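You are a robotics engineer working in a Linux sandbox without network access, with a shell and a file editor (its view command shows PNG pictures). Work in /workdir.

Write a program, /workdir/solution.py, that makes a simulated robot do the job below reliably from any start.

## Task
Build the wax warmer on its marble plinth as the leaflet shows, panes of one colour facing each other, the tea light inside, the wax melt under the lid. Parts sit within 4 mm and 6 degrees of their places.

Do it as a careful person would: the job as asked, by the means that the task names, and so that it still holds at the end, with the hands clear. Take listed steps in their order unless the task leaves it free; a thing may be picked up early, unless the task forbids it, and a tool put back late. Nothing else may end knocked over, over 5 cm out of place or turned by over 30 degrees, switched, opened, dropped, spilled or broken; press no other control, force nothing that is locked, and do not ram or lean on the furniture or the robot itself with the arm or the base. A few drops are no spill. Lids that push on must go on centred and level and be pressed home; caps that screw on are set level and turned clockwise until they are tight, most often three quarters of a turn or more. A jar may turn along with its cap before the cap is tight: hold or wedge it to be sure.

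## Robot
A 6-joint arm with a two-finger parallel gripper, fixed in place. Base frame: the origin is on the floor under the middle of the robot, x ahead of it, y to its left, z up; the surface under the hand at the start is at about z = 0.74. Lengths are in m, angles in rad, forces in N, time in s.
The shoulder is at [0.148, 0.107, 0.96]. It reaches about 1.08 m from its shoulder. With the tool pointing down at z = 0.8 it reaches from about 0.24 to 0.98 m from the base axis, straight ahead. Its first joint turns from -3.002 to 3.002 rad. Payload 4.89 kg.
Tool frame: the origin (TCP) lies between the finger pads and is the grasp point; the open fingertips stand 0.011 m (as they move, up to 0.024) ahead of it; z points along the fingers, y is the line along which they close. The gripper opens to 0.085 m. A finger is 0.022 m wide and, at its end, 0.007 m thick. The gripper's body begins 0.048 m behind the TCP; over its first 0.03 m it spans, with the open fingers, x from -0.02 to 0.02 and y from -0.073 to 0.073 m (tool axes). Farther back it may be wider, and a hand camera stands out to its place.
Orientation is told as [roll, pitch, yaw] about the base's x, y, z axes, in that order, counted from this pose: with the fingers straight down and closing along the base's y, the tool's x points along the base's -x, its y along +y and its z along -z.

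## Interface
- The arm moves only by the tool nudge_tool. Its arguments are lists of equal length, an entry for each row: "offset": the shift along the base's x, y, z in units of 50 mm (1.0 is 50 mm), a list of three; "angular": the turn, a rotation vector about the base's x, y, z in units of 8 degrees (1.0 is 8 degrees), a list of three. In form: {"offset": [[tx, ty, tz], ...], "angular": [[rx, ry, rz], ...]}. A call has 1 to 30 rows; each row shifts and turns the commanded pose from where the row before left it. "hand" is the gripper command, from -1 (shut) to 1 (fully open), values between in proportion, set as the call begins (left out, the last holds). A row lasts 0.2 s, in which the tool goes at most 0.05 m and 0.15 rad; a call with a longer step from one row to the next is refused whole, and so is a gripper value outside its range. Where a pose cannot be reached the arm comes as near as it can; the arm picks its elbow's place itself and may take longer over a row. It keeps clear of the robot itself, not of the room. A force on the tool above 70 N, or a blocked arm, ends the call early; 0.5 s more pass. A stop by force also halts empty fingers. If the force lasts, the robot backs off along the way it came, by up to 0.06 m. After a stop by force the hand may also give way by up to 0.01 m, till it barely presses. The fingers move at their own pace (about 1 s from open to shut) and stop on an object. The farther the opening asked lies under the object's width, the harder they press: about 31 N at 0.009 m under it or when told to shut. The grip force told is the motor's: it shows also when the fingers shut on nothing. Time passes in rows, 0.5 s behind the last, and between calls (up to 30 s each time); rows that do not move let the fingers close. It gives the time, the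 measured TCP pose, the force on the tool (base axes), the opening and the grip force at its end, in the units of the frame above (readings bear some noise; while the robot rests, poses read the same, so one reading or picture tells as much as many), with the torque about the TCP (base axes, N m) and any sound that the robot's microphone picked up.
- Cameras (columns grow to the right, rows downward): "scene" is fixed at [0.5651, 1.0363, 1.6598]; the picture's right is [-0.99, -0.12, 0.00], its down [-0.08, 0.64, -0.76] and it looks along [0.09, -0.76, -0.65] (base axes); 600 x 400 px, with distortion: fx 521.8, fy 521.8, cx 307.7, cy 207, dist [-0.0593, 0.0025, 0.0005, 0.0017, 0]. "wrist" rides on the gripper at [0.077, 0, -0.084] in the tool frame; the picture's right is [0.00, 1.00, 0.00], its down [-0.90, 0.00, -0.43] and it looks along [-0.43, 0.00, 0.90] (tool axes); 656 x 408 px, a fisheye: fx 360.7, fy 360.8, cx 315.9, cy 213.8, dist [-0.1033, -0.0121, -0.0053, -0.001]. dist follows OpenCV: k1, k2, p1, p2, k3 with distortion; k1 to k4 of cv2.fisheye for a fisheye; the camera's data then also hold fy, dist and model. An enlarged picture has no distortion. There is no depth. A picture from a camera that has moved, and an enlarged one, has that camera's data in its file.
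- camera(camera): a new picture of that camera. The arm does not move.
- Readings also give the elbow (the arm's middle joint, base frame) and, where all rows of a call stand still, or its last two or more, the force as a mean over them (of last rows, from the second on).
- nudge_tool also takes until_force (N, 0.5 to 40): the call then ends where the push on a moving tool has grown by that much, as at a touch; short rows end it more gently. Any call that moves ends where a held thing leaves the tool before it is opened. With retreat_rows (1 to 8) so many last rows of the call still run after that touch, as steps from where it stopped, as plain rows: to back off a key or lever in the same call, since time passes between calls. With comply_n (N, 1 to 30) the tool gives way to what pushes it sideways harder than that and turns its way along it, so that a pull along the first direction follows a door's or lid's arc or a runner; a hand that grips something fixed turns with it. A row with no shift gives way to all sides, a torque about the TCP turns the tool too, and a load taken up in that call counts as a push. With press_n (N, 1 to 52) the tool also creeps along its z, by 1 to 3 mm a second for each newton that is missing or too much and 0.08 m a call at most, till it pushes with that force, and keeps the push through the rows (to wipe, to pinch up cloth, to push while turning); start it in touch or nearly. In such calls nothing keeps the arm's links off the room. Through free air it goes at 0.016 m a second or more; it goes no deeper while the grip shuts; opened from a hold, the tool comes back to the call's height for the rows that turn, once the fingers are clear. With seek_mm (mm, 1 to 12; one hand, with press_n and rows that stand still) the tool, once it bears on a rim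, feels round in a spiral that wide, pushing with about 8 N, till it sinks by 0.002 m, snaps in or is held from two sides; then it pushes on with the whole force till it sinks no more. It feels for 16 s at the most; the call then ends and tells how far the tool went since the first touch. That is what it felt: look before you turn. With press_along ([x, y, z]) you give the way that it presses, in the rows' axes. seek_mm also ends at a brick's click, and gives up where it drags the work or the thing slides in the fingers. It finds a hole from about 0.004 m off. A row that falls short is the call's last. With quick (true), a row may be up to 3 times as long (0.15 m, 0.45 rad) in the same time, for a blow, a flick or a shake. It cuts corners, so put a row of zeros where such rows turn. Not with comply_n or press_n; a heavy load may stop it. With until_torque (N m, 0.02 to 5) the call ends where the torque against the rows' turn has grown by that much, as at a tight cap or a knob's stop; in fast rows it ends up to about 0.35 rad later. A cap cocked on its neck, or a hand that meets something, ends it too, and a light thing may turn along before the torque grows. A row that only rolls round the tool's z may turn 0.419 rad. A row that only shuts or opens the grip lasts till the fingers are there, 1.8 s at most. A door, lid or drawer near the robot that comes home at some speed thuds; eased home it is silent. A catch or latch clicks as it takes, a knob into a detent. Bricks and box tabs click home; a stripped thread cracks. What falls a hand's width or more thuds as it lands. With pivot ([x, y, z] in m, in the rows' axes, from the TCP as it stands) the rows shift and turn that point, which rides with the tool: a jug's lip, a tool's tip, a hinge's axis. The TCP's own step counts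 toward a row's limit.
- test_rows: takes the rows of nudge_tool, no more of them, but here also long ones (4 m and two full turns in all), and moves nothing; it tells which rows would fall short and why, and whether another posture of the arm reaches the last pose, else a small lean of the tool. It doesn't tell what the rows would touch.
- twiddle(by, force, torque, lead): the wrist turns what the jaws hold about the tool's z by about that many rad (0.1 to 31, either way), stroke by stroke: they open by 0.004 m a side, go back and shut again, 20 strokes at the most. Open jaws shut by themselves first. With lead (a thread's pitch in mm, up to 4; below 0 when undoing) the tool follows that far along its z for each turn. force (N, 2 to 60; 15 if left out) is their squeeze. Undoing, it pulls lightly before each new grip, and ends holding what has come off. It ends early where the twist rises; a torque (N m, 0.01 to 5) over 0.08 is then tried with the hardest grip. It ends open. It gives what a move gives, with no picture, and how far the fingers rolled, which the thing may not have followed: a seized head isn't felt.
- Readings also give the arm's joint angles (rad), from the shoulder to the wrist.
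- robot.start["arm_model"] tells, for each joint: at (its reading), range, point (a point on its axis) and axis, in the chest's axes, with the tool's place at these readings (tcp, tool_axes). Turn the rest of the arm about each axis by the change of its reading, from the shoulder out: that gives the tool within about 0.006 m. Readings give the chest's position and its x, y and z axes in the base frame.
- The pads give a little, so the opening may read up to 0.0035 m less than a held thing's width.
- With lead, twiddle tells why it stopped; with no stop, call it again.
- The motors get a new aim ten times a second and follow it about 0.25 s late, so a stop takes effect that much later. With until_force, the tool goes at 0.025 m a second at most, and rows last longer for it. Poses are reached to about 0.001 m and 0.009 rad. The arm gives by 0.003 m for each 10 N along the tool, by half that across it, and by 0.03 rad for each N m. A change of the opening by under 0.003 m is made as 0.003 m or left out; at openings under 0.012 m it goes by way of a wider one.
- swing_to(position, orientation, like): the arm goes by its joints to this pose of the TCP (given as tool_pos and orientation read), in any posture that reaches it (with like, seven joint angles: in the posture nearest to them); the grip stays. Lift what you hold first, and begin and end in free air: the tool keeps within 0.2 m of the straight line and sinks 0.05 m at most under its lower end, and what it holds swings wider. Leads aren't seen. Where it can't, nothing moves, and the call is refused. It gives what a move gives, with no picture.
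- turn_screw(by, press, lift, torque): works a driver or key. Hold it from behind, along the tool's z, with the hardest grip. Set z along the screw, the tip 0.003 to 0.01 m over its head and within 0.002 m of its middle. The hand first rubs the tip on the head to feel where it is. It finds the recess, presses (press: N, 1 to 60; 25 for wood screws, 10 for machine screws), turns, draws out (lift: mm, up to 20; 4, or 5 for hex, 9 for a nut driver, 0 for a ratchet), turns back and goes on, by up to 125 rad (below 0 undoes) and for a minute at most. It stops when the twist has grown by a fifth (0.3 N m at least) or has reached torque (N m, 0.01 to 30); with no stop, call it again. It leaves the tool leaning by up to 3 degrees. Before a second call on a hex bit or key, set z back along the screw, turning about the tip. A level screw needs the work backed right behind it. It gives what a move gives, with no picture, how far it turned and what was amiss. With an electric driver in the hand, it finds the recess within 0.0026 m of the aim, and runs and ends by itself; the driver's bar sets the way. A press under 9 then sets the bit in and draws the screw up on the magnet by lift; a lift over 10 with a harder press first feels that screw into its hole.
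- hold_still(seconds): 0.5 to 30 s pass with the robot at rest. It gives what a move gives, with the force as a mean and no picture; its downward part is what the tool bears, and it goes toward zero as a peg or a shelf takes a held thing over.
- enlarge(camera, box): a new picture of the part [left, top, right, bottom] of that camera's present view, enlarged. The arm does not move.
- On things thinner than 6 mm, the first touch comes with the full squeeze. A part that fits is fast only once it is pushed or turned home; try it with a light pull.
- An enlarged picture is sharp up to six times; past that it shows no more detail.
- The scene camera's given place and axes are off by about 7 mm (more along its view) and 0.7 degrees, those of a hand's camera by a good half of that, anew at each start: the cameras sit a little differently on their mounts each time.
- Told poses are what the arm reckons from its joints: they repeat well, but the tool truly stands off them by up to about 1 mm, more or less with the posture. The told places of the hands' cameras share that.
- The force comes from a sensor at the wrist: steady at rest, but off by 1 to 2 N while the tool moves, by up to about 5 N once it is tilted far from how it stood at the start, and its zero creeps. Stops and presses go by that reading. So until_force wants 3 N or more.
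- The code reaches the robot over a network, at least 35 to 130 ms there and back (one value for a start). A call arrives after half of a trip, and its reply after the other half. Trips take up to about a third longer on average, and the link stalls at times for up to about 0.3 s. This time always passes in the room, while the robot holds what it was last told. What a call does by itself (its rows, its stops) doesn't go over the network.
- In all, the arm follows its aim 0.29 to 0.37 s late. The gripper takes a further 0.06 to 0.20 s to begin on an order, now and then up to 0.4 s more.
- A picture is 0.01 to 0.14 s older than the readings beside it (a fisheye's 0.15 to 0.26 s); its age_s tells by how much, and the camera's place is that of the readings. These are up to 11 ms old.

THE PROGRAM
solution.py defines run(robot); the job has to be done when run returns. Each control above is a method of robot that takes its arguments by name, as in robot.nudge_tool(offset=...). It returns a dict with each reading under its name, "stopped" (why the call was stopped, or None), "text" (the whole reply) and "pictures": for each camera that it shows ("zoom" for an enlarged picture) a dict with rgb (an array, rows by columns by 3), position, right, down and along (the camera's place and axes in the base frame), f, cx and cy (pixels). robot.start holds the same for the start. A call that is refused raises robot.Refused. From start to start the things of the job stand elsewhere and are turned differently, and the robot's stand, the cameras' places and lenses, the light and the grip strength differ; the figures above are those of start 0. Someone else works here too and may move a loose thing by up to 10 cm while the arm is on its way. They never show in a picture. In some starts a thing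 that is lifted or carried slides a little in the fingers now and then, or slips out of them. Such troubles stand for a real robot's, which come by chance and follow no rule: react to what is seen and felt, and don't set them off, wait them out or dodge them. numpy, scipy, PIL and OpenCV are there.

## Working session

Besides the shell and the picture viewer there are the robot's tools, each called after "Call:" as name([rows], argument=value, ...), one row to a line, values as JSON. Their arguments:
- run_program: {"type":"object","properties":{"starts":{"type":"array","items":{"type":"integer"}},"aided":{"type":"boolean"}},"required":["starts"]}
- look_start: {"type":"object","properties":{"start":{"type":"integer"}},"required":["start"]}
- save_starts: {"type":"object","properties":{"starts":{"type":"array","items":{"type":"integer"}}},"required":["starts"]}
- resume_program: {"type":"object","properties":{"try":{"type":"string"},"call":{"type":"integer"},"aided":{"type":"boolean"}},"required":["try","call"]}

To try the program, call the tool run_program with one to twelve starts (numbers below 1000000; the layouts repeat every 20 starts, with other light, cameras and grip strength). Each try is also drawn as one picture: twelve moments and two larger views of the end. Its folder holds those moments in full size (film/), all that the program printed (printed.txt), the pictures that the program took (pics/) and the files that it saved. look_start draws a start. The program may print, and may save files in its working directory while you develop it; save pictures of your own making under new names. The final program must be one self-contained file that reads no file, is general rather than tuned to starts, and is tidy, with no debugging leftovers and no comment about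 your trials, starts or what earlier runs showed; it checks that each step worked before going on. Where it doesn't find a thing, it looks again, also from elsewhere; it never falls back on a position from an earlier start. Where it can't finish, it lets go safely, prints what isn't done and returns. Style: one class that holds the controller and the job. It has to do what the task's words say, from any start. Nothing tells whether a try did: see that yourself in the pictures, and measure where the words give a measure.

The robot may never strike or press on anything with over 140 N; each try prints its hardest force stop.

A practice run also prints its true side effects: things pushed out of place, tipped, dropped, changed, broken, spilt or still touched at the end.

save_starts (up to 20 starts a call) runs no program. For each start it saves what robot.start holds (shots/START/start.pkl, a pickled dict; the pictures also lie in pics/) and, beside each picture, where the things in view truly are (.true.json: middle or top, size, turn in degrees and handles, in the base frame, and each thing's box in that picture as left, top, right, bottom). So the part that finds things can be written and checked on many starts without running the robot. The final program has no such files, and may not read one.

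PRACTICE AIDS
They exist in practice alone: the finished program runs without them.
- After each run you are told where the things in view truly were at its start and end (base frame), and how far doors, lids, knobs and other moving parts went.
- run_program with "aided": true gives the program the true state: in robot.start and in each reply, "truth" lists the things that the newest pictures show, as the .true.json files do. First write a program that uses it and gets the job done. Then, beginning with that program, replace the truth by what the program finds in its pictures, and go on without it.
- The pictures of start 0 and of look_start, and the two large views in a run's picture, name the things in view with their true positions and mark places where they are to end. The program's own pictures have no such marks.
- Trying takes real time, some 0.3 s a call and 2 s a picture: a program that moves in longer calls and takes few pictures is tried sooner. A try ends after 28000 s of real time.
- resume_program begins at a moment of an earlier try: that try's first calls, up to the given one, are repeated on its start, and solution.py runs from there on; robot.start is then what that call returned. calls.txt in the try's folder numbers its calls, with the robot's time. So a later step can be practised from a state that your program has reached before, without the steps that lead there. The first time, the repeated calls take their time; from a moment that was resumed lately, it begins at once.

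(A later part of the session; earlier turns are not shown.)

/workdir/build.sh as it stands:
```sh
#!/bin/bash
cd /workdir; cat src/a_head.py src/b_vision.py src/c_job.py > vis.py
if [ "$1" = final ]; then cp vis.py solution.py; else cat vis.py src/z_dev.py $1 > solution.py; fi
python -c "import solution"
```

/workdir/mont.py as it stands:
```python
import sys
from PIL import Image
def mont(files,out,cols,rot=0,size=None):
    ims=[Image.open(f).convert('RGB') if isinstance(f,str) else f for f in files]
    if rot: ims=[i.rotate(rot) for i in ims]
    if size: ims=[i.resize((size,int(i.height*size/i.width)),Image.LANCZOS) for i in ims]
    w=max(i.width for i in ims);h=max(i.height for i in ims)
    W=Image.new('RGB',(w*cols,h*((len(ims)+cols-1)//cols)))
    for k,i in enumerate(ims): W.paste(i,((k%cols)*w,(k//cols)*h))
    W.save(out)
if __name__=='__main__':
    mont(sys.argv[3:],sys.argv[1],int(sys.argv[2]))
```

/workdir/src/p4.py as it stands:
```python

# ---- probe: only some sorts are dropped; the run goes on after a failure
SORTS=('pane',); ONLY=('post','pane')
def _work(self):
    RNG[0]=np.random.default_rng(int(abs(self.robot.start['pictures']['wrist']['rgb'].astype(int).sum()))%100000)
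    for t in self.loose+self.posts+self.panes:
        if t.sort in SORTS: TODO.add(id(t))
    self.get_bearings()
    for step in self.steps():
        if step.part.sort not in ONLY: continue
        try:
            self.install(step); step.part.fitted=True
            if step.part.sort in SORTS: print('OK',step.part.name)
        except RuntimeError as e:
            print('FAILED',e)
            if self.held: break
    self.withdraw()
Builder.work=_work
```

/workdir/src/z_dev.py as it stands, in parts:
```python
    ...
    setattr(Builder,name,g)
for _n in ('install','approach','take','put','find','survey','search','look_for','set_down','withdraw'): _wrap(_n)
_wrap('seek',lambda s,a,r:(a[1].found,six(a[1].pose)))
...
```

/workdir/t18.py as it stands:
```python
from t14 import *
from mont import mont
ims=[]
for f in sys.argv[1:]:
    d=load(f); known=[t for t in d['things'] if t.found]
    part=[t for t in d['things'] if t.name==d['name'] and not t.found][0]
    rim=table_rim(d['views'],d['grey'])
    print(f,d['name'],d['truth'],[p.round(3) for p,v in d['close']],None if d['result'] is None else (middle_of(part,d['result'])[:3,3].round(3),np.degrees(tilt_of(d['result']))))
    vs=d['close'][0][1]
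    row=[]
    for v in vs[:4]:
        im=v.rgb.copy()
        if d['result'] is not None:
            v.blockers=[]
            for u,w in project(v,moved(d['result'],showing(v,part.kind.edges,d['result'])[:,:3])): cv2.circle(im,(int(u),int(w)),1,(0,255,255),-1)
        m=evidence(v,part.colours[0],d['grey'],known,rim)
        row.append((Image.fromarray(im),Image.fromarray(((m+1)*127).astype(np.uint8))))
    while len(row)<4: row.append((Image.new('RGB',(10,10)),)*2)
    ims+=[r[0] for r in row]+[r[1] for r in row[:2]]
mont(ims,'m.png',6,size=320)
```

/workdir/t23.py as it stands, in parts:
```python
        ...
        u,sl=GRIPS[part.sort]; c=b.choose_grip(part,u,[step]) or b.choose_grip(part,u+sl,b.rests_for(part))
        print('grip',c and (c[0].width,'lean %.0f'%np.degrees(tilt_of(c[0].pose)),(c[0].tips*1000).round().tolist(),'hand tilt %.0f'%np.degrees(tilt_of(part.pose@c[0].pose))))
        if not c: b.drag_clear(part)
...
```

```bash
cd /workdir && cat a.txt b.txt | tr -d '\n' | sed 's/01[568]_start/\n&/g' | sed 's/search//; s/.pkl//; s/_start/_/; s/hand tilt/ht/' | sort | cut -c1-200
```

```text
015_20/00 post (0.657, 0.028, 0.81) (0, -107.0) -> False [0.658 0.027 0.923] tilt 0 
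015_21/00 post (0.608, 0.049, 0.81) (0, -73.0) -> False [0.667 0.074 0.956] tilt 0 
015_23/00 post (0.612, 0.111, 0.81) (0, -89.0) -> True [0.611 0.112 0.81 ] tilt 0 grip (0.018000000000000002, 'lean 0', [0.0, 0.0, 100.0], 'ht 0')
015_23/01 post (0.463, -0.017, 0.816) (0, -90.0) -> True [ 0.462 -0.016  0.816] tilt 0 grip (0.018000000000000002, 'lean 0', [0.0, 0.0, 100.0], 'ht 0')
015_23/02 green pane (0.489, -0.36, 0.759) (113, 115.0) -> True [ 0.489 -0.359  0.759] tilt 69 grip (0.08, 'lean 68', [0.0, 3.0, 52.0], 'ht 43')
015_24/00 candle cup (0.795, 0.019, 0.779) (0, 176.0) -> True [0.795 0.019 0.779] tilt 0 grip (0.0456, 'lean 0', [0.0, 0.0, 9.0], 'ht 0')
015_25/00 post (0.624, 0.001, 0.81) (0, -71.0) -> False [ 0.66  -0.012  0.956] tilt 0 
015_25/01 post (0.624, 0.001, 0.81) (0, -71.0) -> False [ 0.66  -0.012  0.956] tilt 0 
015_29/00 post (0.692, -0.059, 0.81) (0, -96.0) -> False [ 0.666 -0.078  0.957] tilt 0 
015_29/02 post (0.692, -0.059, 0.81) (0, -96.0) -> False [ 0.666 -0.078  0.957] tilt 0 
015_30/00 post (0.6, 0.047, 0.832) (0, -99.0) -> False [ 0.627 -0.011  0.957] tilt 0 
015_30/01 post (0.6, 0.047, 0.832) (0, -99.0) -> False [ 0.627 -0.011  0.957] tilt 0 
015_33/00 post (0.562, -0.031, 0.755) (0, -83.0) -> True [ 0.558 -0.084  0.757] tilt 70 grip None
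015_33/02 post (0.705, -0.106, 0.83) (0, -87.0) -> False [ 0.759 -0.135  0.882] tilt 0 
016_20/00 candle cup (0.749, -0.096, 0.763) (44, -26.0) -> True [ 0.751 -0.096  0.762] tilt 44 grip (0.0456, 'lean 32', [4.0, 0.0, 15.0], 'ht 12')
016_20/01 candle cup (0.752, -0.096, 0.763) (43, -22.0) -> True [ 0.753 -0.096  0.763] tilt 43 grip (0.0456, 'lean 32', [4.0, 0.0, 15.0], 'ht 11')
016_20/02 post (0.68, -0.044, 0.749) (90, -11.0) -> True [ 0.681 -0.044  0.749] tilt 90 grip None   drag hand [681.0, -44.0, 831.0, 0.0, 0.0, -15.0] by [31. 26.  0.]
016_21/00 post (0.608, 0.049, 0.81) (0, -73.0) -> False [0.668 0.074 0.957] tilt 0 
016_24/00 post (0.688, 0.009, 0.802) (0, -62.0) -> True [0.687 0.009 0.802] tilt 0 grip (0.018000000000000002, 'lean 0', [0.0, 0.0, 100.0], 'ht 0')
016_24/01 post (0.654, -0.025, 0.802) (0, -80.0) -> True [ 0.654 -0.025  0.802] tilt 0 grip (0.018000000000000002, 'lean 0', [0.0, 0.0, 100.0], 'ht 0')
016_25/00 post (0.624, 0.001, 0.81) (0, -83.0) -> True [0.625 0.001 0.81 ] tilt 0 grip (0.018000000000000002, 'lean 0', [0.0, 0.0, 100.0], 'ht 0')
016_25/01 post (0.706, -0.084, 0.802) (0, -87.0) -> False [ 0.773 -0.123  0.882] tilt 0 
016_25/02 post (0.65, -0.1, 0.749) (90, -79.0) -> True [ 0.651 -0.102  0.749] tilt 90 grip (0.018000000000000002, 'lean 52', [0.0, 0.0, 95.0], 'ht 38')
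016_25/04 lid (0.898, -0.053, 0.758) (128, -151.0) -> False [ 0.906 -0.056  0.759] tilt 0 
016_29/00 post (0.709, 0.02, 0.749) (90, -122.0) -> True [0.709 0.019 0.749] tilt 90 grip (0.018000000000000002, 'lean 60', [-1.0, 0.0, 65.0], 'ht 30')
016_29/01 post (0.54, -0.038, 0.802) (0, 172.0) -> True [ 0.54  -0.038  0.802] tilt 0 grip (0.018000000000000002, 'lean 0', [0.0, 0.0, 100.0], 'ht 0')
016_29/02 orange pane (0.679, -0.238, 0.792) (0, 17.0) -> True [ 0.677 -0.239  0.792] tilt 0 grip (0.003, 'lean 0', [0.0, 0.0, 63.0], 'ht 0')
016_29/03 orange pane (0.708, -0.336, 0.801) (31, 17.0) -> True [ 0.708 -0.337  0.801] tilt 149 grip (0.08, 'lean 28', [-0.0, -9.0, 52.0], 'ht 3')
016_30/00 green pane (0.596, -0.242, 0.81) (0, 10.0) -> True [ 0.595 -0.242  0.81 ] tilt 180 grip (0.003, 'lean 0', [0.0, 0.0, 63.0], 'ht 0')
016_33/00 post (0.603, -0.057, 0.832) (0, -83.0) -> True [ 0.603 -0.057  0.832] tilt 0 grip (0.018000000000000002, 'lean 0', [0.0, 0.0, 100.0], 'ht 0')
016_35/00 post (0.78, 0.007, 0.832) (0, -89.0) -> False [ 0.709 -0.001  0.957] tilt 0 
016_35/01 post (0.738, -0.09, 0.81) (0, -73.0) -> True [ 0.736 -0.089  0.81 ] tilt 0 grip (0.018000000000000002, 'lean 0', [0.0, 0.0, 100.0], 'ht 0')
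016_35/02 post (0.655, -0.021, 0.83) (0, -4.0) -> True [ 0.655 -0.02   0.83 ] tilt 0 grip (0.018000000000000002, 'lean 0', [0.0, 0.0, 100.0], 'ht 0')
018_20/00 orange pane (0.72, -0.213, 0.792) (0, -7.0) -> True [ 0.719 -0.213  0.792] tilt 0 grip (0.003, 'lean 0', [0.0, 0.0, 63.0], 'ht 0')
018_20/01 orange pane (0.726, -0.133, 0.792) (0, -6.0) -> True [ 0.728 -0.133  0.792] tilt 0 grip (0.003, 'lean 0', [0.0, 0.0, 63.0], 'ht 0')
018_20/02 green pane (0.725, -0.101, 0.761) (117, -6.0) -> True [ 0.726 -0.101  0.761] tilt 117 grip (0.08, 'lean 52', [0.0, 6.0, 70.0], 'ht 11')
018_21/00 orange pane (0.761, -0.099, 0.783) (14, 6.0) -> True [ 0.761 -0.1    0.782] tilt 14 grip (0.003, 'lean 16', [-23.0, 0.0, 58.0], 'ht 21')
018_21/01 orange pane (0.729, -0.187, 0.792) (4, -11.0) -> True [ 0.73  -0.19   0.792] tilt 0 grip (0.003, 'lean 0', [0.0, 0.0, 63.0], 'ht 0')
018_21/02 green pane (0.722, -0.228, 0.792) (0, -10.0) -> True [ 0.723 -0.228  0.792] tilt 0 grip (0.003, 'lean 0', [0.0, 0.0, 63.0], 'ht 0')
018_21/03 green pane (0.727, -0.293, 0.767) (90, -19.0) -> True [ 0.728 -0.294  0.767] tilt 90 grip (0.08, 'lean 60', [-0.0, -5.0, 70.0], 'ht 30')
018_22/00 orange pane (0.455, -0.031, 0.755) (95, -175.0) -> True [ 0.456 -0.031  0.754] tilt 85 grip (0.08, 'lean 60', [-0.0, -5.0, 52.0], 'ht 37')
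018_22/01 orange pane (0.566, -0.12, 0.785) (66, -14.0) -> True [ 0.566 -0.12   0.785] tilt 114 grip (0.08, 'lean 60', [0.0, 5.0, 52.0], 'ht 6')
018_22/02 green pane (0.543, -0.069, 0.792) (0, -11.0) -> True [ 0.542 -0.071  0.792] tilt 0 grip (0.003, 'lean 0', [0.0, 0.0, 63.0], 'ht 0')
018_22/03 green pane (0.67, -0.128, 0.741) (90, -67.0) -> True [ 0.671 -0.128  0.742] tilt 90 grip (0.08, 'lean 68', [0.0, 3.0, 52.0], 'ht 22')
018_23/00 orange pane (0.61, -0.223, 0.741) (90, 103.0) -> True [ 0.609 -0.223  0.742] tilt 90 grip None   drag hand [609.0, -223.0, 824.0, 0.0, 0.0, 90.0] by [31. 26.  0.]
018_23/05 orange pane (0.604, -0.212, 0.744) (90, -78.0) -> True [ 0.603 -0.212  0.744] tilt 91 grip None
018_23/10 green pane (0.513, -0.21, 0.76) (109, 12.0) -> True [ 0.512 -0.209  0.76 ] tilt 70 grip (0.08, 'lean 36', [-0.0, -8.0, 70.0], 'ht 34')
018_23/15 green pane (0.57, -0.366, 0.8) (15, 29.0) -> True [ 0.569 -0.365  0.8  ] tilt 165 grip (0.003, 'lean 0', [0.0, 0.0, 63.0], 'ht 15')
018_24/00 orange pane (0.619, -0.045, 0.762) (71, -4.0) -> True [ 0.619 -0.045  0.761] tilt 109 grip (0.08, 'lean 52', [0.0, 6.0, 52.0], 'ht 22')
018_24/01 orange pane (0.634, -0.078, 0.741) (90, -8.0) -> True [ 0.635 -0.078  0.742] tilt 90 grip (0.08, 'lean 60', [0.0, 5.0, 52.0], 'ht 30')
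018_24/06 green pane (0.501, -0.154, 0.792) (0, -21.0) -> True [ 0.502 -0.153  0.792] tilt 0 grip (0.003, 'lean 0', [0.0, 0.0, 63.0], 'ht 0')
018_24/07 green pane (0.506, -0.172, 0.767) (90, -22.0) -> True [ 0.506 -0.172  0.767] tilt 90 grip (0.08, 'lean 52', [0.0, 6.0, 70.0], 'ht 38')
018_25/00 orange pane (0.795, -0.205, 0.782) (18, 9.0) -> True [ 0.796 -0.206  0.782] tilt 163 grip (0.08, 'lean 28', [-0.0, -9.0, 70.0], 'ht 11')
018_25/01 orange pane (0.774, -0.209, 0.779) (90, 39.0) -> True [ 0.775 -0.21   0.777] tilt 90 grip None   drag hand [765.0, -226.0, 857.0, 8.0, -14.0, 60.0] by [-69.  40.   0.]
018_25/05 orange pane (0.737, -0.278, 0.792) (3, 29.0) -> True [ 0.737 -0.281  0.792] tilt 0 grip (0.003, 'lean 0', [0.0, 0.0, 63.0], 'ht 0')
018_25/06 green pane (0.743, -0.263, 0.767) (90, -22.0) -> True [ 0.743 -0.264  0.768] tilt 90 grip (0.08, 'lean 44', [-0.0, -7.0, 70.0], 'ht 46')
018_25/11 green pane (0.743, -0.263, 0.767) (90, -22.0) -> True [ 0.743 -0.264  0.768] tilt 90 grip (0.08, 'lean 60', [-0.0, -5.0, 70.0], 'ht 30')
018_26/00 orange pane (0.745, -0.365, 0.792) (0, 6.0) -> True [ 0.746 -0.364  0.792] tilt 0 grip (0.003, 'lean 0', [0.0, 0.0, 63.0], 'ht 0')
018_26/01 orange pane (0.74, -0.307, 0.801) (31, 6.0) -> True [ 0.74  -0.307  0.801] tilt 149 grip (0.08, 'lean 28', [-0.0, -9.0, 52.0], 'ht 3')
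018_26/02 green pane (0.743, -0.327, 0.792) (0, 2.0) -> True [ 0.742 -0.325  0.792] tilt 0 grip (0.003, 'lean 0', [0.0, 0.0, 63.0], 'ht 0')
018_26/03 green pane (0.848, -0.224, 0.783) (13, 5.0) -> True [ 0.848 -0.224  0.783] tilt 13 grip (0.003, 'lean 8', [0.0, 0.0, 65.0], 'ht 15')
018_27/00 orange pane (0.63, -0.087, 0.783) (70, -12.0) -> True [ 0.63  -0.087  0.782] tilt 72 grip None   drag hand [630.0, -87.0, 864.0, 0.0, 0.0, 90.0] by [ 35. -20.   0.]
018_27/05 orange pane (0.63, -0.087, 0.783) (70, -12.0) -> True [ 0.63  -0.087  0.782] tilt 71 grip None   drag hand [630.0, -87.0, 864.0, 0.0, 0.0, 90.0] by [ 38. -14.   0.]
018_27/10 green pane (0.545, -0.122, 0.756) (90, -7.0) -> True [ 0.545 -0.122  0.756] tilt 90 grip None   drag hand [545.0, -122.0, 839.0, 0.0, 0.0, 30.0] by [-77. -92.   0.]
```

```bash
cd /workdir && cat > probe.sh <<'E'
#!/bin/bash
# usage: probe.sh "('post',)" "('post',)"
cd /workdir; cat src/p3.py src/p4.py | sed "s/^SORTS=.*/SORTS=$1; ONLY=$2/" > src/p.py; ./build.sh src/p.py; sed -i 's/        for _ in range(10):$/        for _ in range(6):/' solution.py
E
cat > summ.sh <<'E'
#!/bin/bash
for r in runs/$1*; do echo "== $r"; grep -E "DROP|TRUTH|  look_for|drag_clear|RAISES" $r/log.txt | grep -vE "has left|(put|approach|install|set_down|travel|lower) RAISES (the .* not where|the arm)" | sed 's/cpu.*//' | cut -c1-${2:-150} | awk '{s=$0; sub(/^ *[0-9.]+ +/,"",s); if($2=="TRUTH"){n++; next}; if($2=="DROP")delete c; if(c[s]++<1)print (n-1)": "s}'; done
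E
chmod +x probe.sh summ.sh; sed -i "s/'set_down','withdraw')/'set_down','withdraw','drag_clear')/" src/z_dev.py; ./probe.sh "('post',)" "('post',)"
```

```text
(no output)
```

Call:
run_program(starts=[20,21,25,29,30,33,35,36], aided=true)

```text
start 20: the program ran to its end; ended at 1318 s after 587 calls; force stops 0; side effects: none; picture: runs/020_start20/film.png
truly, at the start (base frame, m): marble plinth middle [0.599, -0.003, 0.754], turned -107.0 degrees; grooved post middle [0.799, 0.057, 0.81], turned -96.0 degrees; grooved post middle [0.794, 0.009, 0.81], turned -96.0 degrees; grooved post middle [0.847, 0.052, 0.81], turned -96.0 degrees; grooved post middle [0.842, 0.004, 0.81], turned -96.0 degrees; orange pane middle [0.727, -0.133, 0.792], turned -6.0 degrees; green pane middle [0.723, -0.173, 0.792], turned -6.0 degrees; orange pane middle [0.718, -0.213, 0.792], turned -6.0 degrees; green pane middle [0.714, -0.253, 0.792], turned -6.0 degrees; top frame middle [0.796, 0.243, 0.747], turned 0.0 degrees; candle cup middle [0.841, -0.182, 0.751], turned -55.0 degrees; cream tea light middle [0.608, -0.326, 0.747], turned -103.0 degrees; melting dish middle [0.772, -0.363, 0.753], turned 82.0 degrees; wax melt middle [0.845, -0.475, 0.749], turned -151.0 degrees; pierced lid middle [0.772, 0.398, 0.759], turned 169.0 degrees; pane stand middle [0.72, -0.193, 0.753], turned -6.0 degrees
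truly, at the end (base frame, m): marble plinth middle [0.599, -0.003, 0.754], turned -107.0 degrees; grooved post middle [0.733, 0.055, 0.802], turned -132.0 degrees; grooved post middle [0.793, 0.003, 0.81], turned -96.0 degrees; grooved post middle [0.814, 0.026, 0.831], turned -102.0 degrees; grooved post middle [0.63, -0.06, 0.81], turned -107.0 degrees; orange pane middle [0.727, -0.133, 0.792], turned -6.0 degrees; green pane middle [0.723, -0.173, 0.792], turned -6.0 degrees; orange pane middle [0.718, -0.213, 0.792], turned -6.0 degrees; green pane middle [0.714, -0.253, 0.792], turned -6.0 degrees; top frame middle [0.796, 0.243, 0.747], turned 0.0 degrees; candle cup middle [0.841, -0.182, 0.751], turned -55.0 degrees; cream tea light middle [0.608, -0.326, 0.747], turned -103.0 degrees; melting dish middle [0.772, -0.363, 0.753], turned 82.0 degrees; wax melt middle [0.845, -0.475, 0.749], turned -151.0 degrees; pierced lid middle [0.772, 0.398, 0.759], turned 169.0 degrees; post block middle [0.821, 0.03, 0.755], turned -96.0 degrees
Trying again: the post has left the fingers.
Trying again: the post is not to be seen.
Trying again: the post is not to be seen.
Trying again: the post is not to be seen.
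Trying again: the post is not to be seen.
Trying again: the post is not to be seen.
FAILED the post could not be built in
Trying again: the post has left the fingers.
OK post
Trying again: the fingers could not take the post.
Trying again: the fingers could not take the post.
Trying again: the fingers could not take the post.
Trying again: the fingers could not take the post.
Trying again: the post has left the fingers.
Trying again: the post is not to be seen.
FAILED the post could not be built in
Trying again: the post is not where it was.
Trying again: the post is not where it was.
Trying again: the post is not where it was.
Trying again: the post is not where it was.
Trying again: the post is not where it was.
Trying again: the fingers could not take the post.
FAILED the post could not be built in

start 21: the program ran to its end; ended at 432 s after 213 calls; force stops 0; side effects: none; picture: runs/020_start21/film.png
truly, at the start (base frame, m): marble plinth middle [0.811, -0.029, 0.754], turned 96.0 degrees; grooved post middle [0.548, 0.081, 0.81], turned -73.0 degrees; grooved post middle [0.562, 0.035, 0.81], turned -73.0 degrees; grooved post middle [0.594, 0.095, 0.81], turned -73.0 degrees; grooved post middle [0.608, 0.049, 0.81], turned -73.0 degrees; orange pane middle [0.73, -0.19, 0.792], turned -12.0 degrees; green pane middle [0.722, -0.229, 0.792], turned -12.0 degrees; orange pane middle [0.714, -0.268, 0.792], turned -12.0 degrees; green pane middle [0.706, -0.308, 0.792], turned -12.0 degrees; top frame middle [0.639, 0.272, 0.747], turned 36.0 degrees; candle cup middle [0.579, -0.062, 0.751], turned -78.0 degrees; cream tea light middle [0.547, -0.301, 0.747], turned -10.0 degrees; melting dish middle [0.443, -0.107, 0.753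], turned -3.0 degrees; wax melt middle [0.714, -0.456, 0.749], turned -170.0 degrees; pierced lid middle [0.61, 0.458, 0.759], turned -76.0 degrees; post block middle [0.578, 0.065, 0.755], turned -73.0 degrees
truly, at the end (base frame, m): marble plinth middle [0.811, -0.029, 0.754], turned 96.0 degrees; grooved post middle [0.76, 0.012, 0.81], turned 6.0 degrees; grooved post middle [0.77, -0.08, 0.81], turned -84.0 degrees; grooved post middle [0.851, 0.022, 0.81], turned -84.0 degrees; grooved post middle [0.861, -0.07, 0.81], turned -84.0 degrees; orange pane middle [0.73, -0.19, 0.792], turned -12.0 degrees; green pane middle [0.722, -0.229, 0.792], turned -12.0 degrees; orange pane middle [0.714, -0.268, 0.792], turned -12.0 degrees; green pane middle [0.706, -0.308, 0.792], turned -12.0 degrees; top frame middle [0.639, 0.272, 0.747], turned 36.0 degrees; candle cup middle [0.579, -0.062, 0.751], turned -78.0 degrees; cream tea light middle [0.547, -0.301, 0.747], turned -10.0 degrees; melting dish middle [0.443, -0.107, 0.753], turned -3.0 degrees; wax melt middle [0.714, -0.456, 0.749], turned -170.0 degrees; pierced lid middle [0.61, 0.458, 0.759], turned -76.0 degrees; post block middle [0.578, 0.065, 0.755], turned -73.0 degrees
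Trying again: the post has left the fingers.
OK post
Trying again: the post has left the fingers.
OK post
Trying again: the post has left the fingers.
OK post
Trying again: the post has left the fingers.
OK post

start 25: the program ran to its end; ended at 1478 s after 669 calls; force stops 0; side effects: none; picture: runs/020_start25/film.png
truly, at the start (base frame, m): marble plinth middle [0.828, -0.136, 0.754], turned -87.0 degrees; grooved post middle [0.577, -0.009, 0.81], turned -77.0 degrees; grooved post middle [0.588, -0.056, 0.81], turned -77.0 degrees; grooved post middle [0.624, 0.001, 0.81], turned -77.0 degrees; grooved post middle [0.635, -0.046, 0.81], turned -77.0 degrees; orange pane middle [0.737, -0.28, 0.792], turned 29.0 degrees; green pane middle [0.756, -0.315, 0.792], turned 29.0 degrees; orange pane middle [0.776, -0.35, 0.792], turned 29.0 degrees; green pane middle [0.795, -0.385, 0.792], turned 29.0 degrees; top frame middle [0.636, 0.145, 0.747], turned -118.0 degrees; candle cup middle [0.632, -0.22, 0.751], turned -56.0 degrees; cream tea light middle [0.6, -0.377, 0.747], turned 58.0 degrees; melting dish middle [0.793, -0.491, 0.753], turned -64.0 degrees; wax melt middle [0.504, -0.586, 0.749], turned 39.0 degrees; pierced lid middle [0.564, 0.321, 0.759], turned -22.0 degrees; post block middle [0.606, -0.027, 0.755], turned -77.0 degrees
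truly, at the end (base frame, m): marble plinth middle [0.828, -0.136, 0.754], turned -87.0 degrees; grooved post middle [0.675, -0.094, 0.802], turned -86.0 degrees; grooved post middle [0.654, -0.097, 0.802], turned -76.0 degrees; grooved post middle [0.779, -0.093, 0.81], turned 93.0 degrees; grooved post middle [0.877, -0.18, 0.81], turned 3.0 degrees; orange pane middle [0.737, -0.28, 0.792], turned 29.0 degrees; green pane middle [0.756, -0.315, 0.792], turned 29.0 degrees; orange pane middle [0.776, -0.35, 0.792], turned 29.0 degrees; green pane middle [0.795, -0.385, 0.792], turned 29.0 degrees; top frame middle [0.636, 0.145, 0.747], turned -118.0 degrees; candle cup middle [0.632, -0.22, 0.751], turned -56.0 degrees; cream tea light middle [0.608, -0.384, 0.747], turned 36.0 degrees; melting dish middle [0.793, -0.491, 0.753], turned -64.0 degrees; wax melt middle [0.504, -0.586, 0.749], turned 39.0 degrees; pierced lid middle [0.564, 0.321, 0.759], turned -22.0 degrees; post block middle [0.602, -0.03, 0.755], turned -80.0 degrees
Trying again: the post has left the fingers.
Trying again: the post is not where it was.
Trying again: the post does not go in.
Trying again: the post has left the fingers.
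Trying again: the post is not to be seen.
Trying again: the post is not to be seen.
FAILED the post could not be built in
Trying again: the post has left the fingers.
OK post
Trying again: the post has left the fingers.
OK post
Trying again: the post is not where it was.
Trying again: the post is not where it was.
Trying again: the post has left the fingers.
Trying again: the post is not where it was.
Trying again: the post is not to be seen.
Trying again: the post is not to be seen.
FAILED the post could not be built in

start 29: the program ran to its end; ended at 440 s after 216 calls; force stops 0; side effects: none; picture: runs/020_start29/film.png
truly, at the start (base frame, m): marble plinth middle [0.641, -0.099, 0.754], turned 173.0 degrees; grooved post middle [0.596, 0.079, 0.81], turned -90.0 degrees; grooved post middle [0.596, 0.031, 0.81], turned -90.0 degrees; grooved post middle [0.644, 0.079, 0.81], turned -90.0 degrees; grooved post middle [0.644, 0.031, 0.81], turned -90.0 degrees; orange pane middle [0.677, -0.239, 0.792], turned 17.0 degrees; green pane middle [0.689, -0.277, 0.792], turned 17.0 degrees; orange pane middle [0.701, -0.315, 0.792], turned 17.0 degrees; green pane middle [0.713, -0.353, 0.792], turned 17.0 degrees; top frame middle [0.777, 0.138, 0.747], turned -11.0 degrees; candle cup middle [0.513, -0.342, 0.751], turned -135.0 degrees; cream tea light middle [0.619, -0.607, 0.747], turned -105.0 degrees; melting dish middle [0.703, -0.492, 0.753], turned 21.0 degrees; wax melt middle [0.562, -0.442, 0.749], turned -131.0 degrees; pierced lid middle [0.542, 0.158, 0.759], turned -176.0 degrees; post block middle [0.62, 0.055, 0.755], turned -90.0 degrees
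truly, at the end (base frame, m): marble plinth middle [0.641, -0.099, 0.754], turned 173.0 degrees; grooved post middle [0.6, -0.048, 0.81], turned -96.0 degrees; grooved post middle [0.59, -0.139, 0.81], turned -96.0 degrees; grooved post middle [0.692, -0.059, 0.81], turned -97.0 degrees; grooved post middle [0.681, -0.15, 0.81], turned -97.0 degrees; orange pane middle [0.677, -0.239, 0.792], turned 17.0 degrees; green pane middle [0.689, -0.277, 0.792], turned 17.0 degrees; orange pane middle [0.701, -0.315, 0.792], turned 17.0 degrees; green pane middle [0.713, -0.353, 0.792], turned 17.0 degrees; top frame middle [0.777, 0.138, 0.747], turned -11.0 degrees; candle cup middle [0.513, -0.342, 0.751], turned -135.0 degrees; cream tea light middle [0.619, -0.607, 0.747], turned -105.0 degrees; melting dish middle [0.703, -0.492, 0.753], turned 21.0 degrees; wax melt middle [0.562, -0.442, 0.749], turned -131.0 degrees; pierced lid middle [0.542, 0.158, 0.759], turned -176.0 degrees; post block middle [0.62, 0.055, 0.755], turned -90.0 degrees
Trying again: the post has left the fingers.
OK post
Trying again: the post has left the fingers.
OK post
Trying again: the post has left the fingers.
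OK post
Trying again: the post has left the fingers.
OK post

start 30: the program ran to its end; ended at 884 s after 416 calls; force stops 0; side effects: none; picture: runs/020_start30/film.png
truly, at the start (base frame, m): marble plinth middle [0.601, -0.096, 0.754], turned 71.0 degrees; grooved post middle [0.536, 0.082, 0.81], turned -96.0 degrees; grooved post middle [0.53, 0.035, 0.81], turned -96.0 degrees; grooved post middle [0.583, 0.077, 0.81], turned -96.0 degrees; grooved post middle [0.578, 0.029, 0.81], turned -96.0 degrees; orange pane middle [0.586, -0.231, 0.792], turned -4.0 degrees; green pane middle [0.583, -0.271, 0.792], turned -4.0 degrees; orange pane middle [0.581, -0.311, 0.792], turned -4.0 degrees; green pane middle [0.578, -0.351, 0.792], turned -4.0 degrees; top frame middle [0.551, 0.244, 0.747], turned 104.0 degrees; candle cup middle [0.72, -0.526, 0.751], turned -5.0 degrees; cream tea light middle [0.79, -0.212, 0.747], turned -48.0 degrees; melting dish middle [0.776, -0.1, 0.753], turned -45.0 degrees; wax melt middle [0.563, -0.423, 0.749], turned 165.0 degrees; pierced lid middle [0.682, 0.456, 0.759], turned -8.0 degrees; pane stand middle [0.582, -0.291, 0.753], turned -4.0 degrees
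truly, at the end (base frame, m): 
Trying again: the post has left the fingers.
OK post
Trying again: the post has left the fingers.
Trying again: the post does not go in.
Trying again: the post is not where it was.
Trying again: the post is not where it was.
OK post
Trying again: the post has left the fingers.
OK post
Trying again: the post has left the fingers.
Trying again: the hand cannot get at the post.
OK post

start 33: the program ran to its end; ended at 840 s after 399 calls; force stops 0; side effects: none; picture: runs/020_start33/film.png
truly, at the start (base frame, m): marble plinth middle [0.745, -0.106, 0.754], turned 91.0 degrees; grooved post middle [0.535, -0.01, 0.81], turned -83.0 degrees; grooved post middle [0.541, -0.058, 0.81], turned -83.0 degrees; grooved post middle [0.583, -0.004, 0.81], turned -83.0 degrees; grooved post middle [0.588, -0.052, 0.81], turned -83.0 degrees; orange pane middle [0.614, -0.238, 0.792], turned 14.0 degrees; green pane middle [0.624, -0.276, 0.792], turned 14.0 degrees; orange pane middle [0.633, -0.315, 0.792], turned 14.0 degrees; green pane middle [0.643, -0.354, 0.792], turned 14.0 degrees; top frame middle [0.691, 0.184, 0.747], turned -41.0 degrees; candle cup middle [0.748, -0.252, 0.751], turned 137.0 degrees; cream tea light middle [0.594, -0.146, 0.747], turned 8.0 degrees; melting dish middle [0.423, -0.435, 0.753], turned -18.0 degrees; wax melt middle [0.851, -0.448, 0.749], turned -26.0 degrees; pierced lid middle [0.453, 0.325, 0.759], turned 25.0 degrees; post block middle [0.562, -0.031, 0.755], turned -83.0 degrees
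truly, at the end (base frame, m): marble plinth middle [0.745, -0.106, 0.754], turned 91.0 degrees; grooved post middle [0.699, -0.061, 0.81], turned 0.0 degrees; grooved post middle [0.43, 0.237, 0.749], turned -66.0 degrees; grooved post middle [0.79, -0.059, 0.81], turned -89.0 degrees; grooved post middle [0.792, -0.152, 0.81], turned -89.0 degrees; orange pane middle [0.614, -0.238, 0.792], turned 14.0 degrees; green pane middle [0.624, -0.276, 0.792], turned 14.0 degrees; orange pane middle [0.633, -0.315, 0.792], turned 14.0 degrees; green pane middle [0.643, -0.354, 0.792], turned 14.0 degrees; top frame middle [0.691, 0.184, 0.747], turned -41.0 degrees; candle cup middle [0.748, -0.252, 0.751], turned 137.0 degrees; cream tea light middle [0.594, -0.146, 0.747], turned 8.0 degrees; melting dish middle [0.423, -0.435, 0.753], turned -18.0 degrees; wax melt middle [0.851, -0.448, 0.749], turned -26.0 degrees; pierced lid middle [0.453, 0.326, 0.759], turned 24.0 degrees
Trying again: the post has left the fingers.
OK post
Trying again: the post has left the fingers.
OK post
Trying again: the post has left the fingers.
OK post
Trying again: the post has left the fingers.
Trying again: the post is not where it was.
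Trying again: the post is not where it was.
Trying again: the post has left the fingers.
Trying again: the post is not to be seen.
Trying again: the post is not to be seen.
FAILED the post could not be built in

start 35: the program ran to its end; ended at 976 s after 429 calls; force stops 0; side effects: ww post3 is still touched; picture: runs/020_start35/film.png
truly, at the start (base frame, m): marble plinth middle [0.68, -0.059, 0.754], turned -163.0 degrees; grooved post middle [0.803, 0.012, 0.81], turned -87.0 degrees; grooved post middle [0.805, -0.036, 0.81], turned -87.0 degrees; grooved post middle [0.851, 0.014, 0.81], turned -87.0 degrees; grooved post middle [0.853, -0.034, 0.81], turned -87.0 degrees; orange pane middle [0.714, -0.215, 0.792], turned -1.0 degrees; green pane middle [0.713, -0.255, 0.792], turned -1.0 degrees; orange pane middle [0.712, -0.295, 0.792], turned -1.0 degrees; green pane middle [0.711, -0.335, 0.792], turned -1.0 degrees; top frame middle [0.622, 0.304, 0.747], turned 13.0 degrees; candle cup middle [0.911, -0.422, 0.751], turned -32.0 degrees; cream tea light middle [0.488, -0.214, 0.747], turned -33.0 degrees; melting dish middle [0.59, -0.502, 0.753], turned -68.0 degrees; wax melt middle [0.816, -0.183, 0.749], turned -66.0 degrees; pierced lid middle [0.849, 0.481, 0.759], turned 42.0 degrees; pane stand middle [0.712, -0.275, 0.753], turned -1.0 degrees
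truly, at the end (base frame, m): marble plinth middle [0.68, -0.059, 0.754], turned -163.0 degrees; grooved post middle [0.622, -0.028, 0.81], turned -73.0 degrees; grooved post middle [0.848, -0.046, 0.81], turned -87.0 degrees; grooved post middle [0.711, -0.002, 0.81], turned -73.0 degrees; grooved post middle [0.645, -0.033, 0.917], turned 161.0 degrees; orange pane middle [0.714, -0.215, 0.792], turned -1.0 degrees; green pane middle [0.713, -0.255, 0.792], turned -1.0 degrees; top frame middle [0.622, 0.304, 0.747], turned 13.0 degrees; candle cup middle [0.911, -0.422, 0.751], turned -32.0 degrees; cream tea light middle [0.488, -0.214, 0.747], turned -33.0 degrees; melting dish middle [0.59, -0.502, 0.753], turned -68.0 degrees; wax melt middle [0.816, -0.183, 0.749], turned -66.0 degrees; pierced lid middle [0.849, 0.481, 0.759], turned 42.0 degrees; post block middle [0.865, -0.021, 0.755], turned -87.0 degrees; pane stand middle [0.712, -0.275, 0.753], turned -1.0 degrees
Trying again: the post has left the fingers.
OK post
Trying again: the post has left the fingers.
Trying again: the hand cannot get at the post.
Trying again: the hand cannot get at the post.
Trying again: the hand cannot get at the post.
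Trying again: the hand cannot get at the post.
Trying again: the post is not to be seen.
FAILED the post could not be built in
Trying again: the post has left the fingers.
OK post
Trying again: the post has left the fingers.
Trying again: the fingers could not take the post.
Trying again: there is no clear way for the arm.
Trying again: there is no clear way for the arm.
Trying again: there is no clear way for the arm.
Trying again: there is no clear way for the arm.
FAILED the post could not be built in

start 36: the program ran to its end; ended at 1109 s after 468 calls; force stops 0; side effects: none; picture: runs/020_start36/film.png
truly, at the start (base frame, m): marble plinth middle [0.801, -0.15, 0.754], turned -141.0 degrees; grooved post middle [0.567, -0.065, 0.81], turned -64.0 degrees; grooved post middle [0.588, -0.108, 0.81], turned -64.0 degrees; grooved post middle [0.611, -0.044, 0.81], turned -64.0 degrees; grooved post middle [0.631, -0.087, 0.81], turned -64.0 degrees; orange pane middle [0.703, -0.31, 0.792], turned -14.0 degrees; green pane middle [0.693, -0.348, 0.792], turned -14.0 degrees; orange pane middle [0.683, -0.387, 0.792], turned -14.0 degrees; green pane middle [0.673, -0.426, 0.792], turned -14.0 degrees; top frame middle [0.647, 0.165, 0.747], turned 82.0 degrees; candle cup middle [0.832, -0.383, 0.751], turned -35.0 degrees; cream tea light middle [0.483, -0.487, 0.747], turned -72.0 degrees; melting dish middle [0.712, -0.576, 0.753], turned 177.0 degrees; wax melt middle [0.519, -0.255, 0.749], turned -125.0 degrees; pierced lid middle [0.559, 0.356, 0.759], turned 131.0 degrees; post block middle [0.599, -0.076, 0.755], turned -64.0 degrees
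truly, at the end (base frame, m): marble plinth middle [0.801, -0.15, 0.754], turned -141.0 degrees; grooved post middle [0.7, -0.05, 0.749], turned -14.0 degrees; grooved post middle [0.794, -0.214, 0.81], turned -51.0 degrees; grooved post middle [0.807, -0.085, 0.81], turned -51.0 degrees; grooved post middle [0.865, -0.157, 0.81], turned -51.0 degrees; orange pane middle [0.703, -0.31, 0.792], turned -14.0 degrees; green pane middle [0.693, -0.348, 0.792], turned -14.0 degrees; orange pane middle [0.683, -0.387, 0.792], turned -14.0 degrees; green pane middle [0.673, -0.426, 0.792], turned -14.0 degrees; top frame middle [0.647, 0.165, 0.747], turned 82.0 degrees; candle cup middle [0.832, -0.383, 0.751], turned -35.0 degrees; cream tea light middle [0.483, -0.487, 0.747], turned -72.0 degrees; melting dish middle [0.712, -0.576, 0.753], turned 177.0 degrees; wax melt middle [0.519, -0.255, 0.749], turned -125.0 degrees; pierced lid middle [0.559, 0.356, 0.759], turned 131.0 degrees; post block middle [0.6, -0.076, 0.755], turned -66.0 degrees
Trying again: the post has left the fingers.
OK post
Trying again: the post has left the fingers.
OK post
Trying again: the post has left the fingers.
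Trying again: the post is not to be seen.
Trying again: the post is not to be seen.
Trying again: the post is not to be seen.
Trying again: the post is not to be seen.
Trying again: the post is not to be seen.
FAILED the post could not be built in
Trying again: the post is not where it was.
Trying again: the post is not where it was.
Trying again: the fingers could not take the post.
Trying again: the post has left the fingers.
OK post
```

```bash
cd /workdir && ./summ.sh 020_start2[05] 110; ./summ.sh 020_start3[0356] 110 | head -90
```

```text
== runs/020_start20
-1: DROP post 4 13 [772.1, 42.4, 1019.2, 0.1, 0.2, -10.4]
0: look_for RAISES the post is not to be seen
4: install RAISES the post could not be built in
4: DROP post 2 14 [841.0, 3.8, 1019.1, 0.2, -0.1, -6.2]
5: look_for post ([842.6, 3.9, 810.0, -0.0, -0.0, -6.2], 'tilt 0', 'post block') 
5: take RAISES the fingers could not take the post
5: look_for post ([797.5, 53.5, 810.0, 0.0, 0.0, 83.5], 'tilt 0', 'post block') 
6: look_for post ([800.2, 56.6, 810.0, -0.0, -0.0, -6.2], 'tilt 0', 'post block') 
8: look_for post ([799.9, 56.6, 810.0, -0.0, -0.0, -6.1], 'tilt 0', 'post block') 
8: DROP post 4 14 [706.1, 58.7, 919.6, -5.7, 15.3, 40.2]
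9: look_for RAISES the post is not to be seen
9: install RAISES the post could not be built in
9: look_for post ([791.6, 6.7, 810.0, 0.0, 0.0, -6.1], 'tilt 0', 'post block') 
10: look_for post ([795.2, 8.9, 810.0, 0.0, -0.0, -6.2], 'tilt 0', 'post block') 
11: look_for post ([795.2, 8.8, 810.0, 0.0, -0.0, -6.2], 'tilt 0', 'post block') 
12: look_for post ([795.1, 9.0, 810.0, 0.0, -0.0, -6.2], 'tilt 0', 'post block') 
13: look_for post ([795.3, 8.8, 810.0, 0.0, -0.0, -6.2], 'tilt 0', 'post block') 
13: take RAISES the fingers could not take the post
== runs/020_start25
-1: DROP post 11 15 [871.8, -88.7, 984.8, -0.2, 0.1, 3.4]
0: look_for post ([925.4, -88.1, 764.3, -100.6, 21.9, 138.2], 'tilt 73', None) 
1: look_for post ([925.6, -88.1, 766.0, 45.4, -69.2, -84.9], 'tilt 74', None) 
1: put RAISES the post does not go in
2: look_for RAISES the post is not to be seen
3: install RAISES the post could not be built in
3: DROP post 2 7 [772.3, -123.9, 918.2, -0.2, -0.1, 7.3]
4: look_for post ([714.6, -24.2, 749.0, 90.0, 3.2, 3.2], 'tilt 90', None) 
4: DROP post 7 19 [668.9, -48.5, 1018.8, 0.0, 0.1, -40.6]
5: look_for post ([593.8, -311.0, 749.0, 121.2, -12.2, 121.2], 'tilt 90', None) 
5: look_for post ([582.3, -57.7, 810.0, 0.0, 0.0, 9.6], 'tilt 0', 'post block') 
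6: look_for post ([577.1, -59.2, 809.7, 0.7, -7.1, 10.0], 'tilt 7', None) 
6: DROP post 4 9 [694.7, -132.3, 918.4, 0.4, -2.7, 6.1]
7: look_for post ([675.5, -94.7, 802.0, 0.0, -0.0, 94.1], 'tilt 0', None) 
8: look_for RAISES the post is not to be seen
9: install RAISES the post could not be built in
== runs/020_start30
-1: DROP post 6 13 [643.2, -39.8, 1018.9, 0.2, 0.2, -16.4]
0: look_for post ([622.0, 5.5, 802.0, -0.0, -0.0, 79.9], 'tilt 0', None) 
0: DROP post 0 5 [597.3, -45.2, 918.0, 0.3, -0.0, -11.4]
1: look_for post ([583.8, 84.5, 779.0, 6.6, 124.1, 124.1], 'tilt 90', None) 
1: put RAISES the post does not go in
1: look_for post ([577.1, 29.4, 810.0, 0.0, 0.0, -6.5], 'tilt 0', 'post block') 
2: look_for post ([583.0, 84.1, 779.0, -7.3, -123.8, 123.8], 'tilt 90', None) 
2: DROP post 18 25 [452.1, -28.6, 918.5, 0.1, -0.0, -19.4]
3: look_for post ([450.1, -23.3, 802.0, -0.0, -0.0, -103.2], 'tilt 0', None) 
3: DROP post 4 12 [481.1, -76.3, 919.3, 0.3, 0.1, -16.1]
4: look_for post ([486.7, 50.5, 749.0, -11.8, -121.4, 121.4], 'tilt 90', None) 
4: drag_clear post
4: approach RAISES the hand cannot get at the post
5: look_for post ([417.9, 73.7, 749.0, -16.3, -118.9, 118.9], 'tilt 90', None) 
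== runs/020_start33
-1: DROP post 0 14 [583.5, -5.0, 985.5, -0.1, -0.1, 6.0]
0: look_for post ([583.4, -4.4, 810.0, 0.0, -0.0, 6.8], 'tilt 0', 'post block') 
0: DROP post 2 6 [724.7, -117.7, 918.2, -0.3, 0.2, 3.2]
1: look_for post ([660.2, -85.9, 802.0, 0.0, 0.0, -84.3], 'tilt 0', None) 
1: DROP post 10 20 [644.0, -44.3, 1018.6, -0.1, 0.4, -27.0]
2: look_for post ([682.8, -6.6, 749.0, -1.7, 90.0, 1.7], 'tilt 90', None) 
2: DROP post 0 5 [604.2, -96.6, 917.7, 0.3, 0.2, 4.1]
3: look_for post ([546.0, -102.7, 771.5, 2.7, -97.2, -147.5], 'tilt 67', None) 
4: look_for post ([546.1, -102.6, 771.1, -66.9, -2.1, 3.1], 'tilt 67', None) 
5: look_for post ([546.0, -102.5, 771.1, 2.3, -97.3, -147.1], 'tilt 67', None) 
6: look_for RAISES the post is not to be seen
7: install RAISES the post could not be built in
== runs/020_start35
-1: DROP post 2 14 [849.6, 14.2, 1044.2, 0.1, 0.0, 2.4]
0: look_for post ([850.1, 14.4, 810.0, 0.0, -0.0, 2.5], 'tilt 0', 'post block') 
0: DROP post 4 12 [795.3, -61.4, 1018.3, 0.1, 0.1, 9.1]
1: look_for post ([900.9, -32.0, 770.2, 1.5, -68.0, 1.2], 'tilt 68', None) 
1: drag_clear post
1: approach RAISES the hand cannot get at the post
2: look_for post ([905.0, -31.0, 769.2, -147.5, -1.1, -102.2], 'tilt 111', None) 
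3: look_for post ([906.7, -30.8, 768.4, -1.1, 110.3, 1.0], 'tilt 110', None) 
4: look_for post ([908.6, -31.8, 767.2, 103.0, 1.5, -146.4], 'tilt 70', None) 
5: look_for RAISES the post is not to be seen
5: install RAISES the post could not be built in
5: DROP post 7 22 [738.4, -0.9, 1019.2, 0.3, 0.0, -50.4]
6: look_for post ([759.1, 2.4, 802.0, 0.0, 0.0, -69.0], 'tilt 0', None) 
6: DROP post 0 5 [742.0, -68.1, 918.2, 0.3, -0.1, 8.1]
7: look_for post ([909.5, -32.8, 767.9, -0.1, 109.9, 1.0], 'tilt 110', None) 
7: take RAISES the fingers could not take the post
8: look_for post ([908.8, -32.4, 767.9, -1.7, 109.7, 0.2], 'tilt 110', None) 
8: travel RAISES there is no clear way for the arm
8: put RAISES there is no clear way for the arm
8: set_down RAISES there is no clear way for the arm
8: install RAISES the post could not be built in
== runs/020_start36
-1: DROP post 6 14 [740.8, -70.8, 1018.5, -0.0, 0.1, 34.2]
0: look_for post ([694.2, -59.7, 802.0, 0.0, 0.0, 30.4], 'tilt 0', None) 
0: DROP post 0 7 [696.2, -106.1, 918.5, -0.2, 0.3, 28.8]
1: look_for post ([630.4, -87.1, 810.0, 0.0, 0.0, 25.4], 'tilt 0', 'post block') 
1: DROP post 7 22 [627.3, -91.7, 1019.0, -0.1, 0.0, -28.1]
2: look_for RAISES the post is not to be seen
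6: install RAISES the post could not be built in
6: look_for post ([586.6, -106.0, 810.0, -0.0, 0.0, 25.4], 'tilt 0', 'post block') 
7: look_for post ([581.5, -110.3, 810.5, 1.6, -7.0, 25.8], 'tilt 7', None) 
7: take RAISES the fingers could not take the post
8: look_for post ([581.4, -110.7, 810.9, 3.4, -6.7, 24.2], 'tilt 7', None) 
8: DROP post 1 8 [615.8, -130.7, 918.0, 1.2, 2.6, 26.5]
9: look_for post ([580.9, -110.1, 810.6, 1.5, -6.9, 24.9], 'tilt 7', None) 
```

```bash
cd /workdir && f() { awk -v a=$2 -v b=$3 '$1>=a && $1<=b' runs/020_start$1/log.txt | grep -vE "\[5, 5, 5|2.5, 2.5|41.33|set_opening|around|survey|find$" | sed 's/cpu.*//' | cut -c1-190; }; grep -n "RAISES" runs/020_start25/log.txt | head -4 | cut -c1-80; f 25 150 262 | head -48
```

```text
46:  79.5 put RAISES the post has left the fingers
110: 192.2 approach RAISES the post is not where it was
189: 361.5 put RAISES the post does not go in
219: 432.8 survey RAISES the post has left the fingers
 173.3 TRUTH post {(0.577, -0.009, 0.81): (0, -77.0), (0.588, -0.056, 0.81): (0, -77.0), (0.925, -0.087, 0.766): (106, -105.0), (0.635, -0.046, 0.81): (0, -77.0)}
 173.3   look_for post ([925.4, -88.1, 764.3, -100.6, 21.9, 138.2], 'tilt 73', None) 
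 173.3 approach post
 173.3   choose_grip post (0.018, [13.0, 0.0, 126.6, 0.0, 32.0, 0.0], 'plinth') 
 192.2   travel [843.5, -56.8, 827.1, -11.9, -39.9, -11.3] 
 192.2   spot post (False, [982.1, -105.5, 746.3, -15.6, -71.5, -8.2]) 
 192.2 approach RAISES the post is not where it was
 192.2 look_for post
 213.8 search post
 254.1 TRUTH post {(0.577, -0.009, 0.81): (0, -77.0), (0.588, -0.056, 0.81): (0, -77.0), (0.925, -0.087, 0.766): (106, -105.0), (0.635, -0.046, 0.81): (0, -77.0)}
 254.1   look_for post ([925.6, -88.1, 766.0, 45.4, -69.2, -84.9], 'tilt 74', None) 
 254.1 approach post
 254.1   choose_grip post (0.018, [13.0, 0.0, 126.6, 0.0, 32.0, 0.0], 'plinth') 
```

```bash
cd /workdir && f() { awk -v a=$2 -v b=$3 '$1>=a && $1<=b' runs/020_start$1/log.txt | grep -vE "\[5, 5, 5|2.5, 2.5|41.33|set_opening|around|survey|find$" | sed 's/cpu.*//' | cut -c1-170; }; f 25 262 312 | head -34; echo ...; f 25 355 434 | grep -v "fit#" | tail -12; echo; grep -n "RAISES" runs/020_start33/log.txt | tail -9 | cut -c1-80 | head -5
```

```text
 271.6   travel [844.1, -58.2, 829.3, -11.2, -40.7, -12.2] 
 271.6   spot post (True, [982.5, -105.5, 748.6, -15.0, -72.3, -9.1]) 
 271.6 take post
 274.8   settle [-0.0, -0.2, -0.3, -0.1, 0.1, -0.0] 
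 277.7   feel (False, 'left', [0.2, -0.2, 0.1], 'F', [-2.6, 1.6, -3.7], [-0.29, -0.62, -0.05]) 
 281.7   feel (False, 'left', [0.2, -0.3, 0.7], 'F', [-2.4, 1.0, -4.9], [-0.23, -0.69, -0.01]) 
 281.7 put post
 289.5   travel [872.0, -102.7, 920.3, 24.1, 25.7, -84.3] 
 289.5   fit#95 792 [8, 1, 22, 1, 1, 1] d [1.2, 0.7, 0.0, 0.5, -0.1, -0.4] q 0.75 n 329
 289.5   fit#96 792 [12, 1, 22, 1, 20, 1] d [5.2, 0.7, 0.2, 0.5, -1.9, -0.4] q 0.72 n 329
 289.5   fit#97 792 [2.0, 1.0, 0.0, 1.0, 1.5, 1.0] d [5.1, 0.7, 0.1, 0.5, -1.9, -0.4] q 0.71 n 329
 289.5   measure_hold (None, [60.2, 0.7, -111.6, 0.6, -33.9, -0.3]) 
 289.5   fit#98 562 [4.0, 4.0, 0.0, 0.0, 0.0, 1.5] d [-0.2, 0.4, 0.0, -0.0, -0.0, -0.0] q 1.00 n 21
 308.6   seek plinth (True, [826.0, -136.0, 740.0, 0.0, 0.0, 3.2]) 
...
 392.6   travel [633.4, 3.7, 923.0, -4.3, 30.5, 12.5] 
 392.6   measure_hold (None, [53.2, 3.4, -116.3, 1.8, -29.5, 0.3]) 
 411.9   seek post block (True, [606.0, -28.0, 740.0, 0.0, 0.0, 12.8]) 
 418.1   travel [635.2, 3.5, 922.9, -5.1, 29.2, 12.2] 
 418.1   measure_hold (None, [53.2, 3.4, -116.3, 1.8, -29.5, 0.3]) 
 432.8 8] | joints allow a turn about the tool's z of: [4.014, -1.92] | chest position: [-0.0001, -0.0001, 0.9601] | chest axes: [[1.0, -0.0001, 0.0], [0.0001, 1.0, 0.000
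 432.8 STOP stopped in row 7: the held thing left the tool; the commanded pose is now the measured one [432.6, -432.9, 1080.8, 0.1, 0.0, 0.1]
 432.8 SOUND ['heard: thud, thud']
 432.8 find RAISES the post has left the fingers
 432.8 put RAISES the post has left the fingers
 432.8 set_down RAISES the post has left the fingers
 432.8 look_for post

317: 533.8 approach RAISES the post is not where it was
373: 651.2 survey RAISES the post has left the fingers
374: 651.2 find RAISES the post has left the fingers
375: 651.2 put RAISES the post has left the fingers
421: 743.0 look_for RAISES the post is not to be seen
```

```bash
cd /workdir && R=runs/020_start; python t18.py ${R}20/search00.pkl ${R}36/search02.pkl ${R}25/search02.pkl ${R}25/search08.pkl ${R}33/search06.pkl | sed 's/array//g' | cut -c1-420
```

```text
runs/020_start20/search00.pkl post {(0.8, 0.057, 0.81): (0, -96.0), (0.794, 0.009, 0.81): (0, -96.0), (0.817, 0.047, 0.832): (0, -98.0), (0.842, 0.004, 0.81): (0, -96.0), (0.821, 0.03, 0.755): (0, -96.0)} [([0.833, 0.036, 0.778]), ([0.869, 0.005, 0.746]), ([0.772, 0.043, 0.957])] None
runs/020_start36/search02.pkl post {(0.597, -0.094, 0.832): (14, -60.0), (0.582, -0.111, 0.81): (7, -64.0), (0.807, -0.085, 0.81): (0, -51.0), (0.865, -0.157, 0.81): (0, -51.0), (0.599, -0.076, 0.755): (0, -64.0)} [([ 0.616, -0.096,  0.769]), ([ 0.588, -0.089,  0.852]), ([ 0.627, -0.092,  0.957])] None
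runs/020_start25/search02.pkl post {(0.577, -0.009, 0.81): (0, -77.0), (0.588, -0.056, 0.81): (0, -77.0), (0.593, -0.31, 0.749): (90, 79.0), (0.635, -0.046, 0.81): (0, -77.0)} [([ 0.613, -0.316,  0.747]), ([ 0.631, -0.06 ,  0.755]), ([ 0.455, -0.431,  1.018])] None
runs/020_start25/search08.pkl post {(0.675, -0.094, 0.802): (0, -86.0), (0.654, -0.097, 0.802): (0, -76.0), (0.779, -0.093, 0.81): (0, 93.0), (0.877, -0.18, 0.81): (0, 3.0), (0.602, -0.03, 0.755): (0, -80.0)} [([ 0.666, -0.097,  0.802]), ([ 0.613, -0.022,  0.765]), ([ 0.676, -0.095,  0.802])] None
runs/020_start33/search06.pkl post {(0.699, -0.061, 0.81): (180, 0.0), (0.43, 0.237, 0.749): (90, -66.0), (0.79, -0.059, 0.81): (0, -89.0), (0.792, -0.152, 0.81): (0, -89.0)} [([ 0.549, -0.047,  0.762]), ([ 0.686, -0.339,  0.75 ]), ([0.725, 0.202, 1.02 ])] None
```

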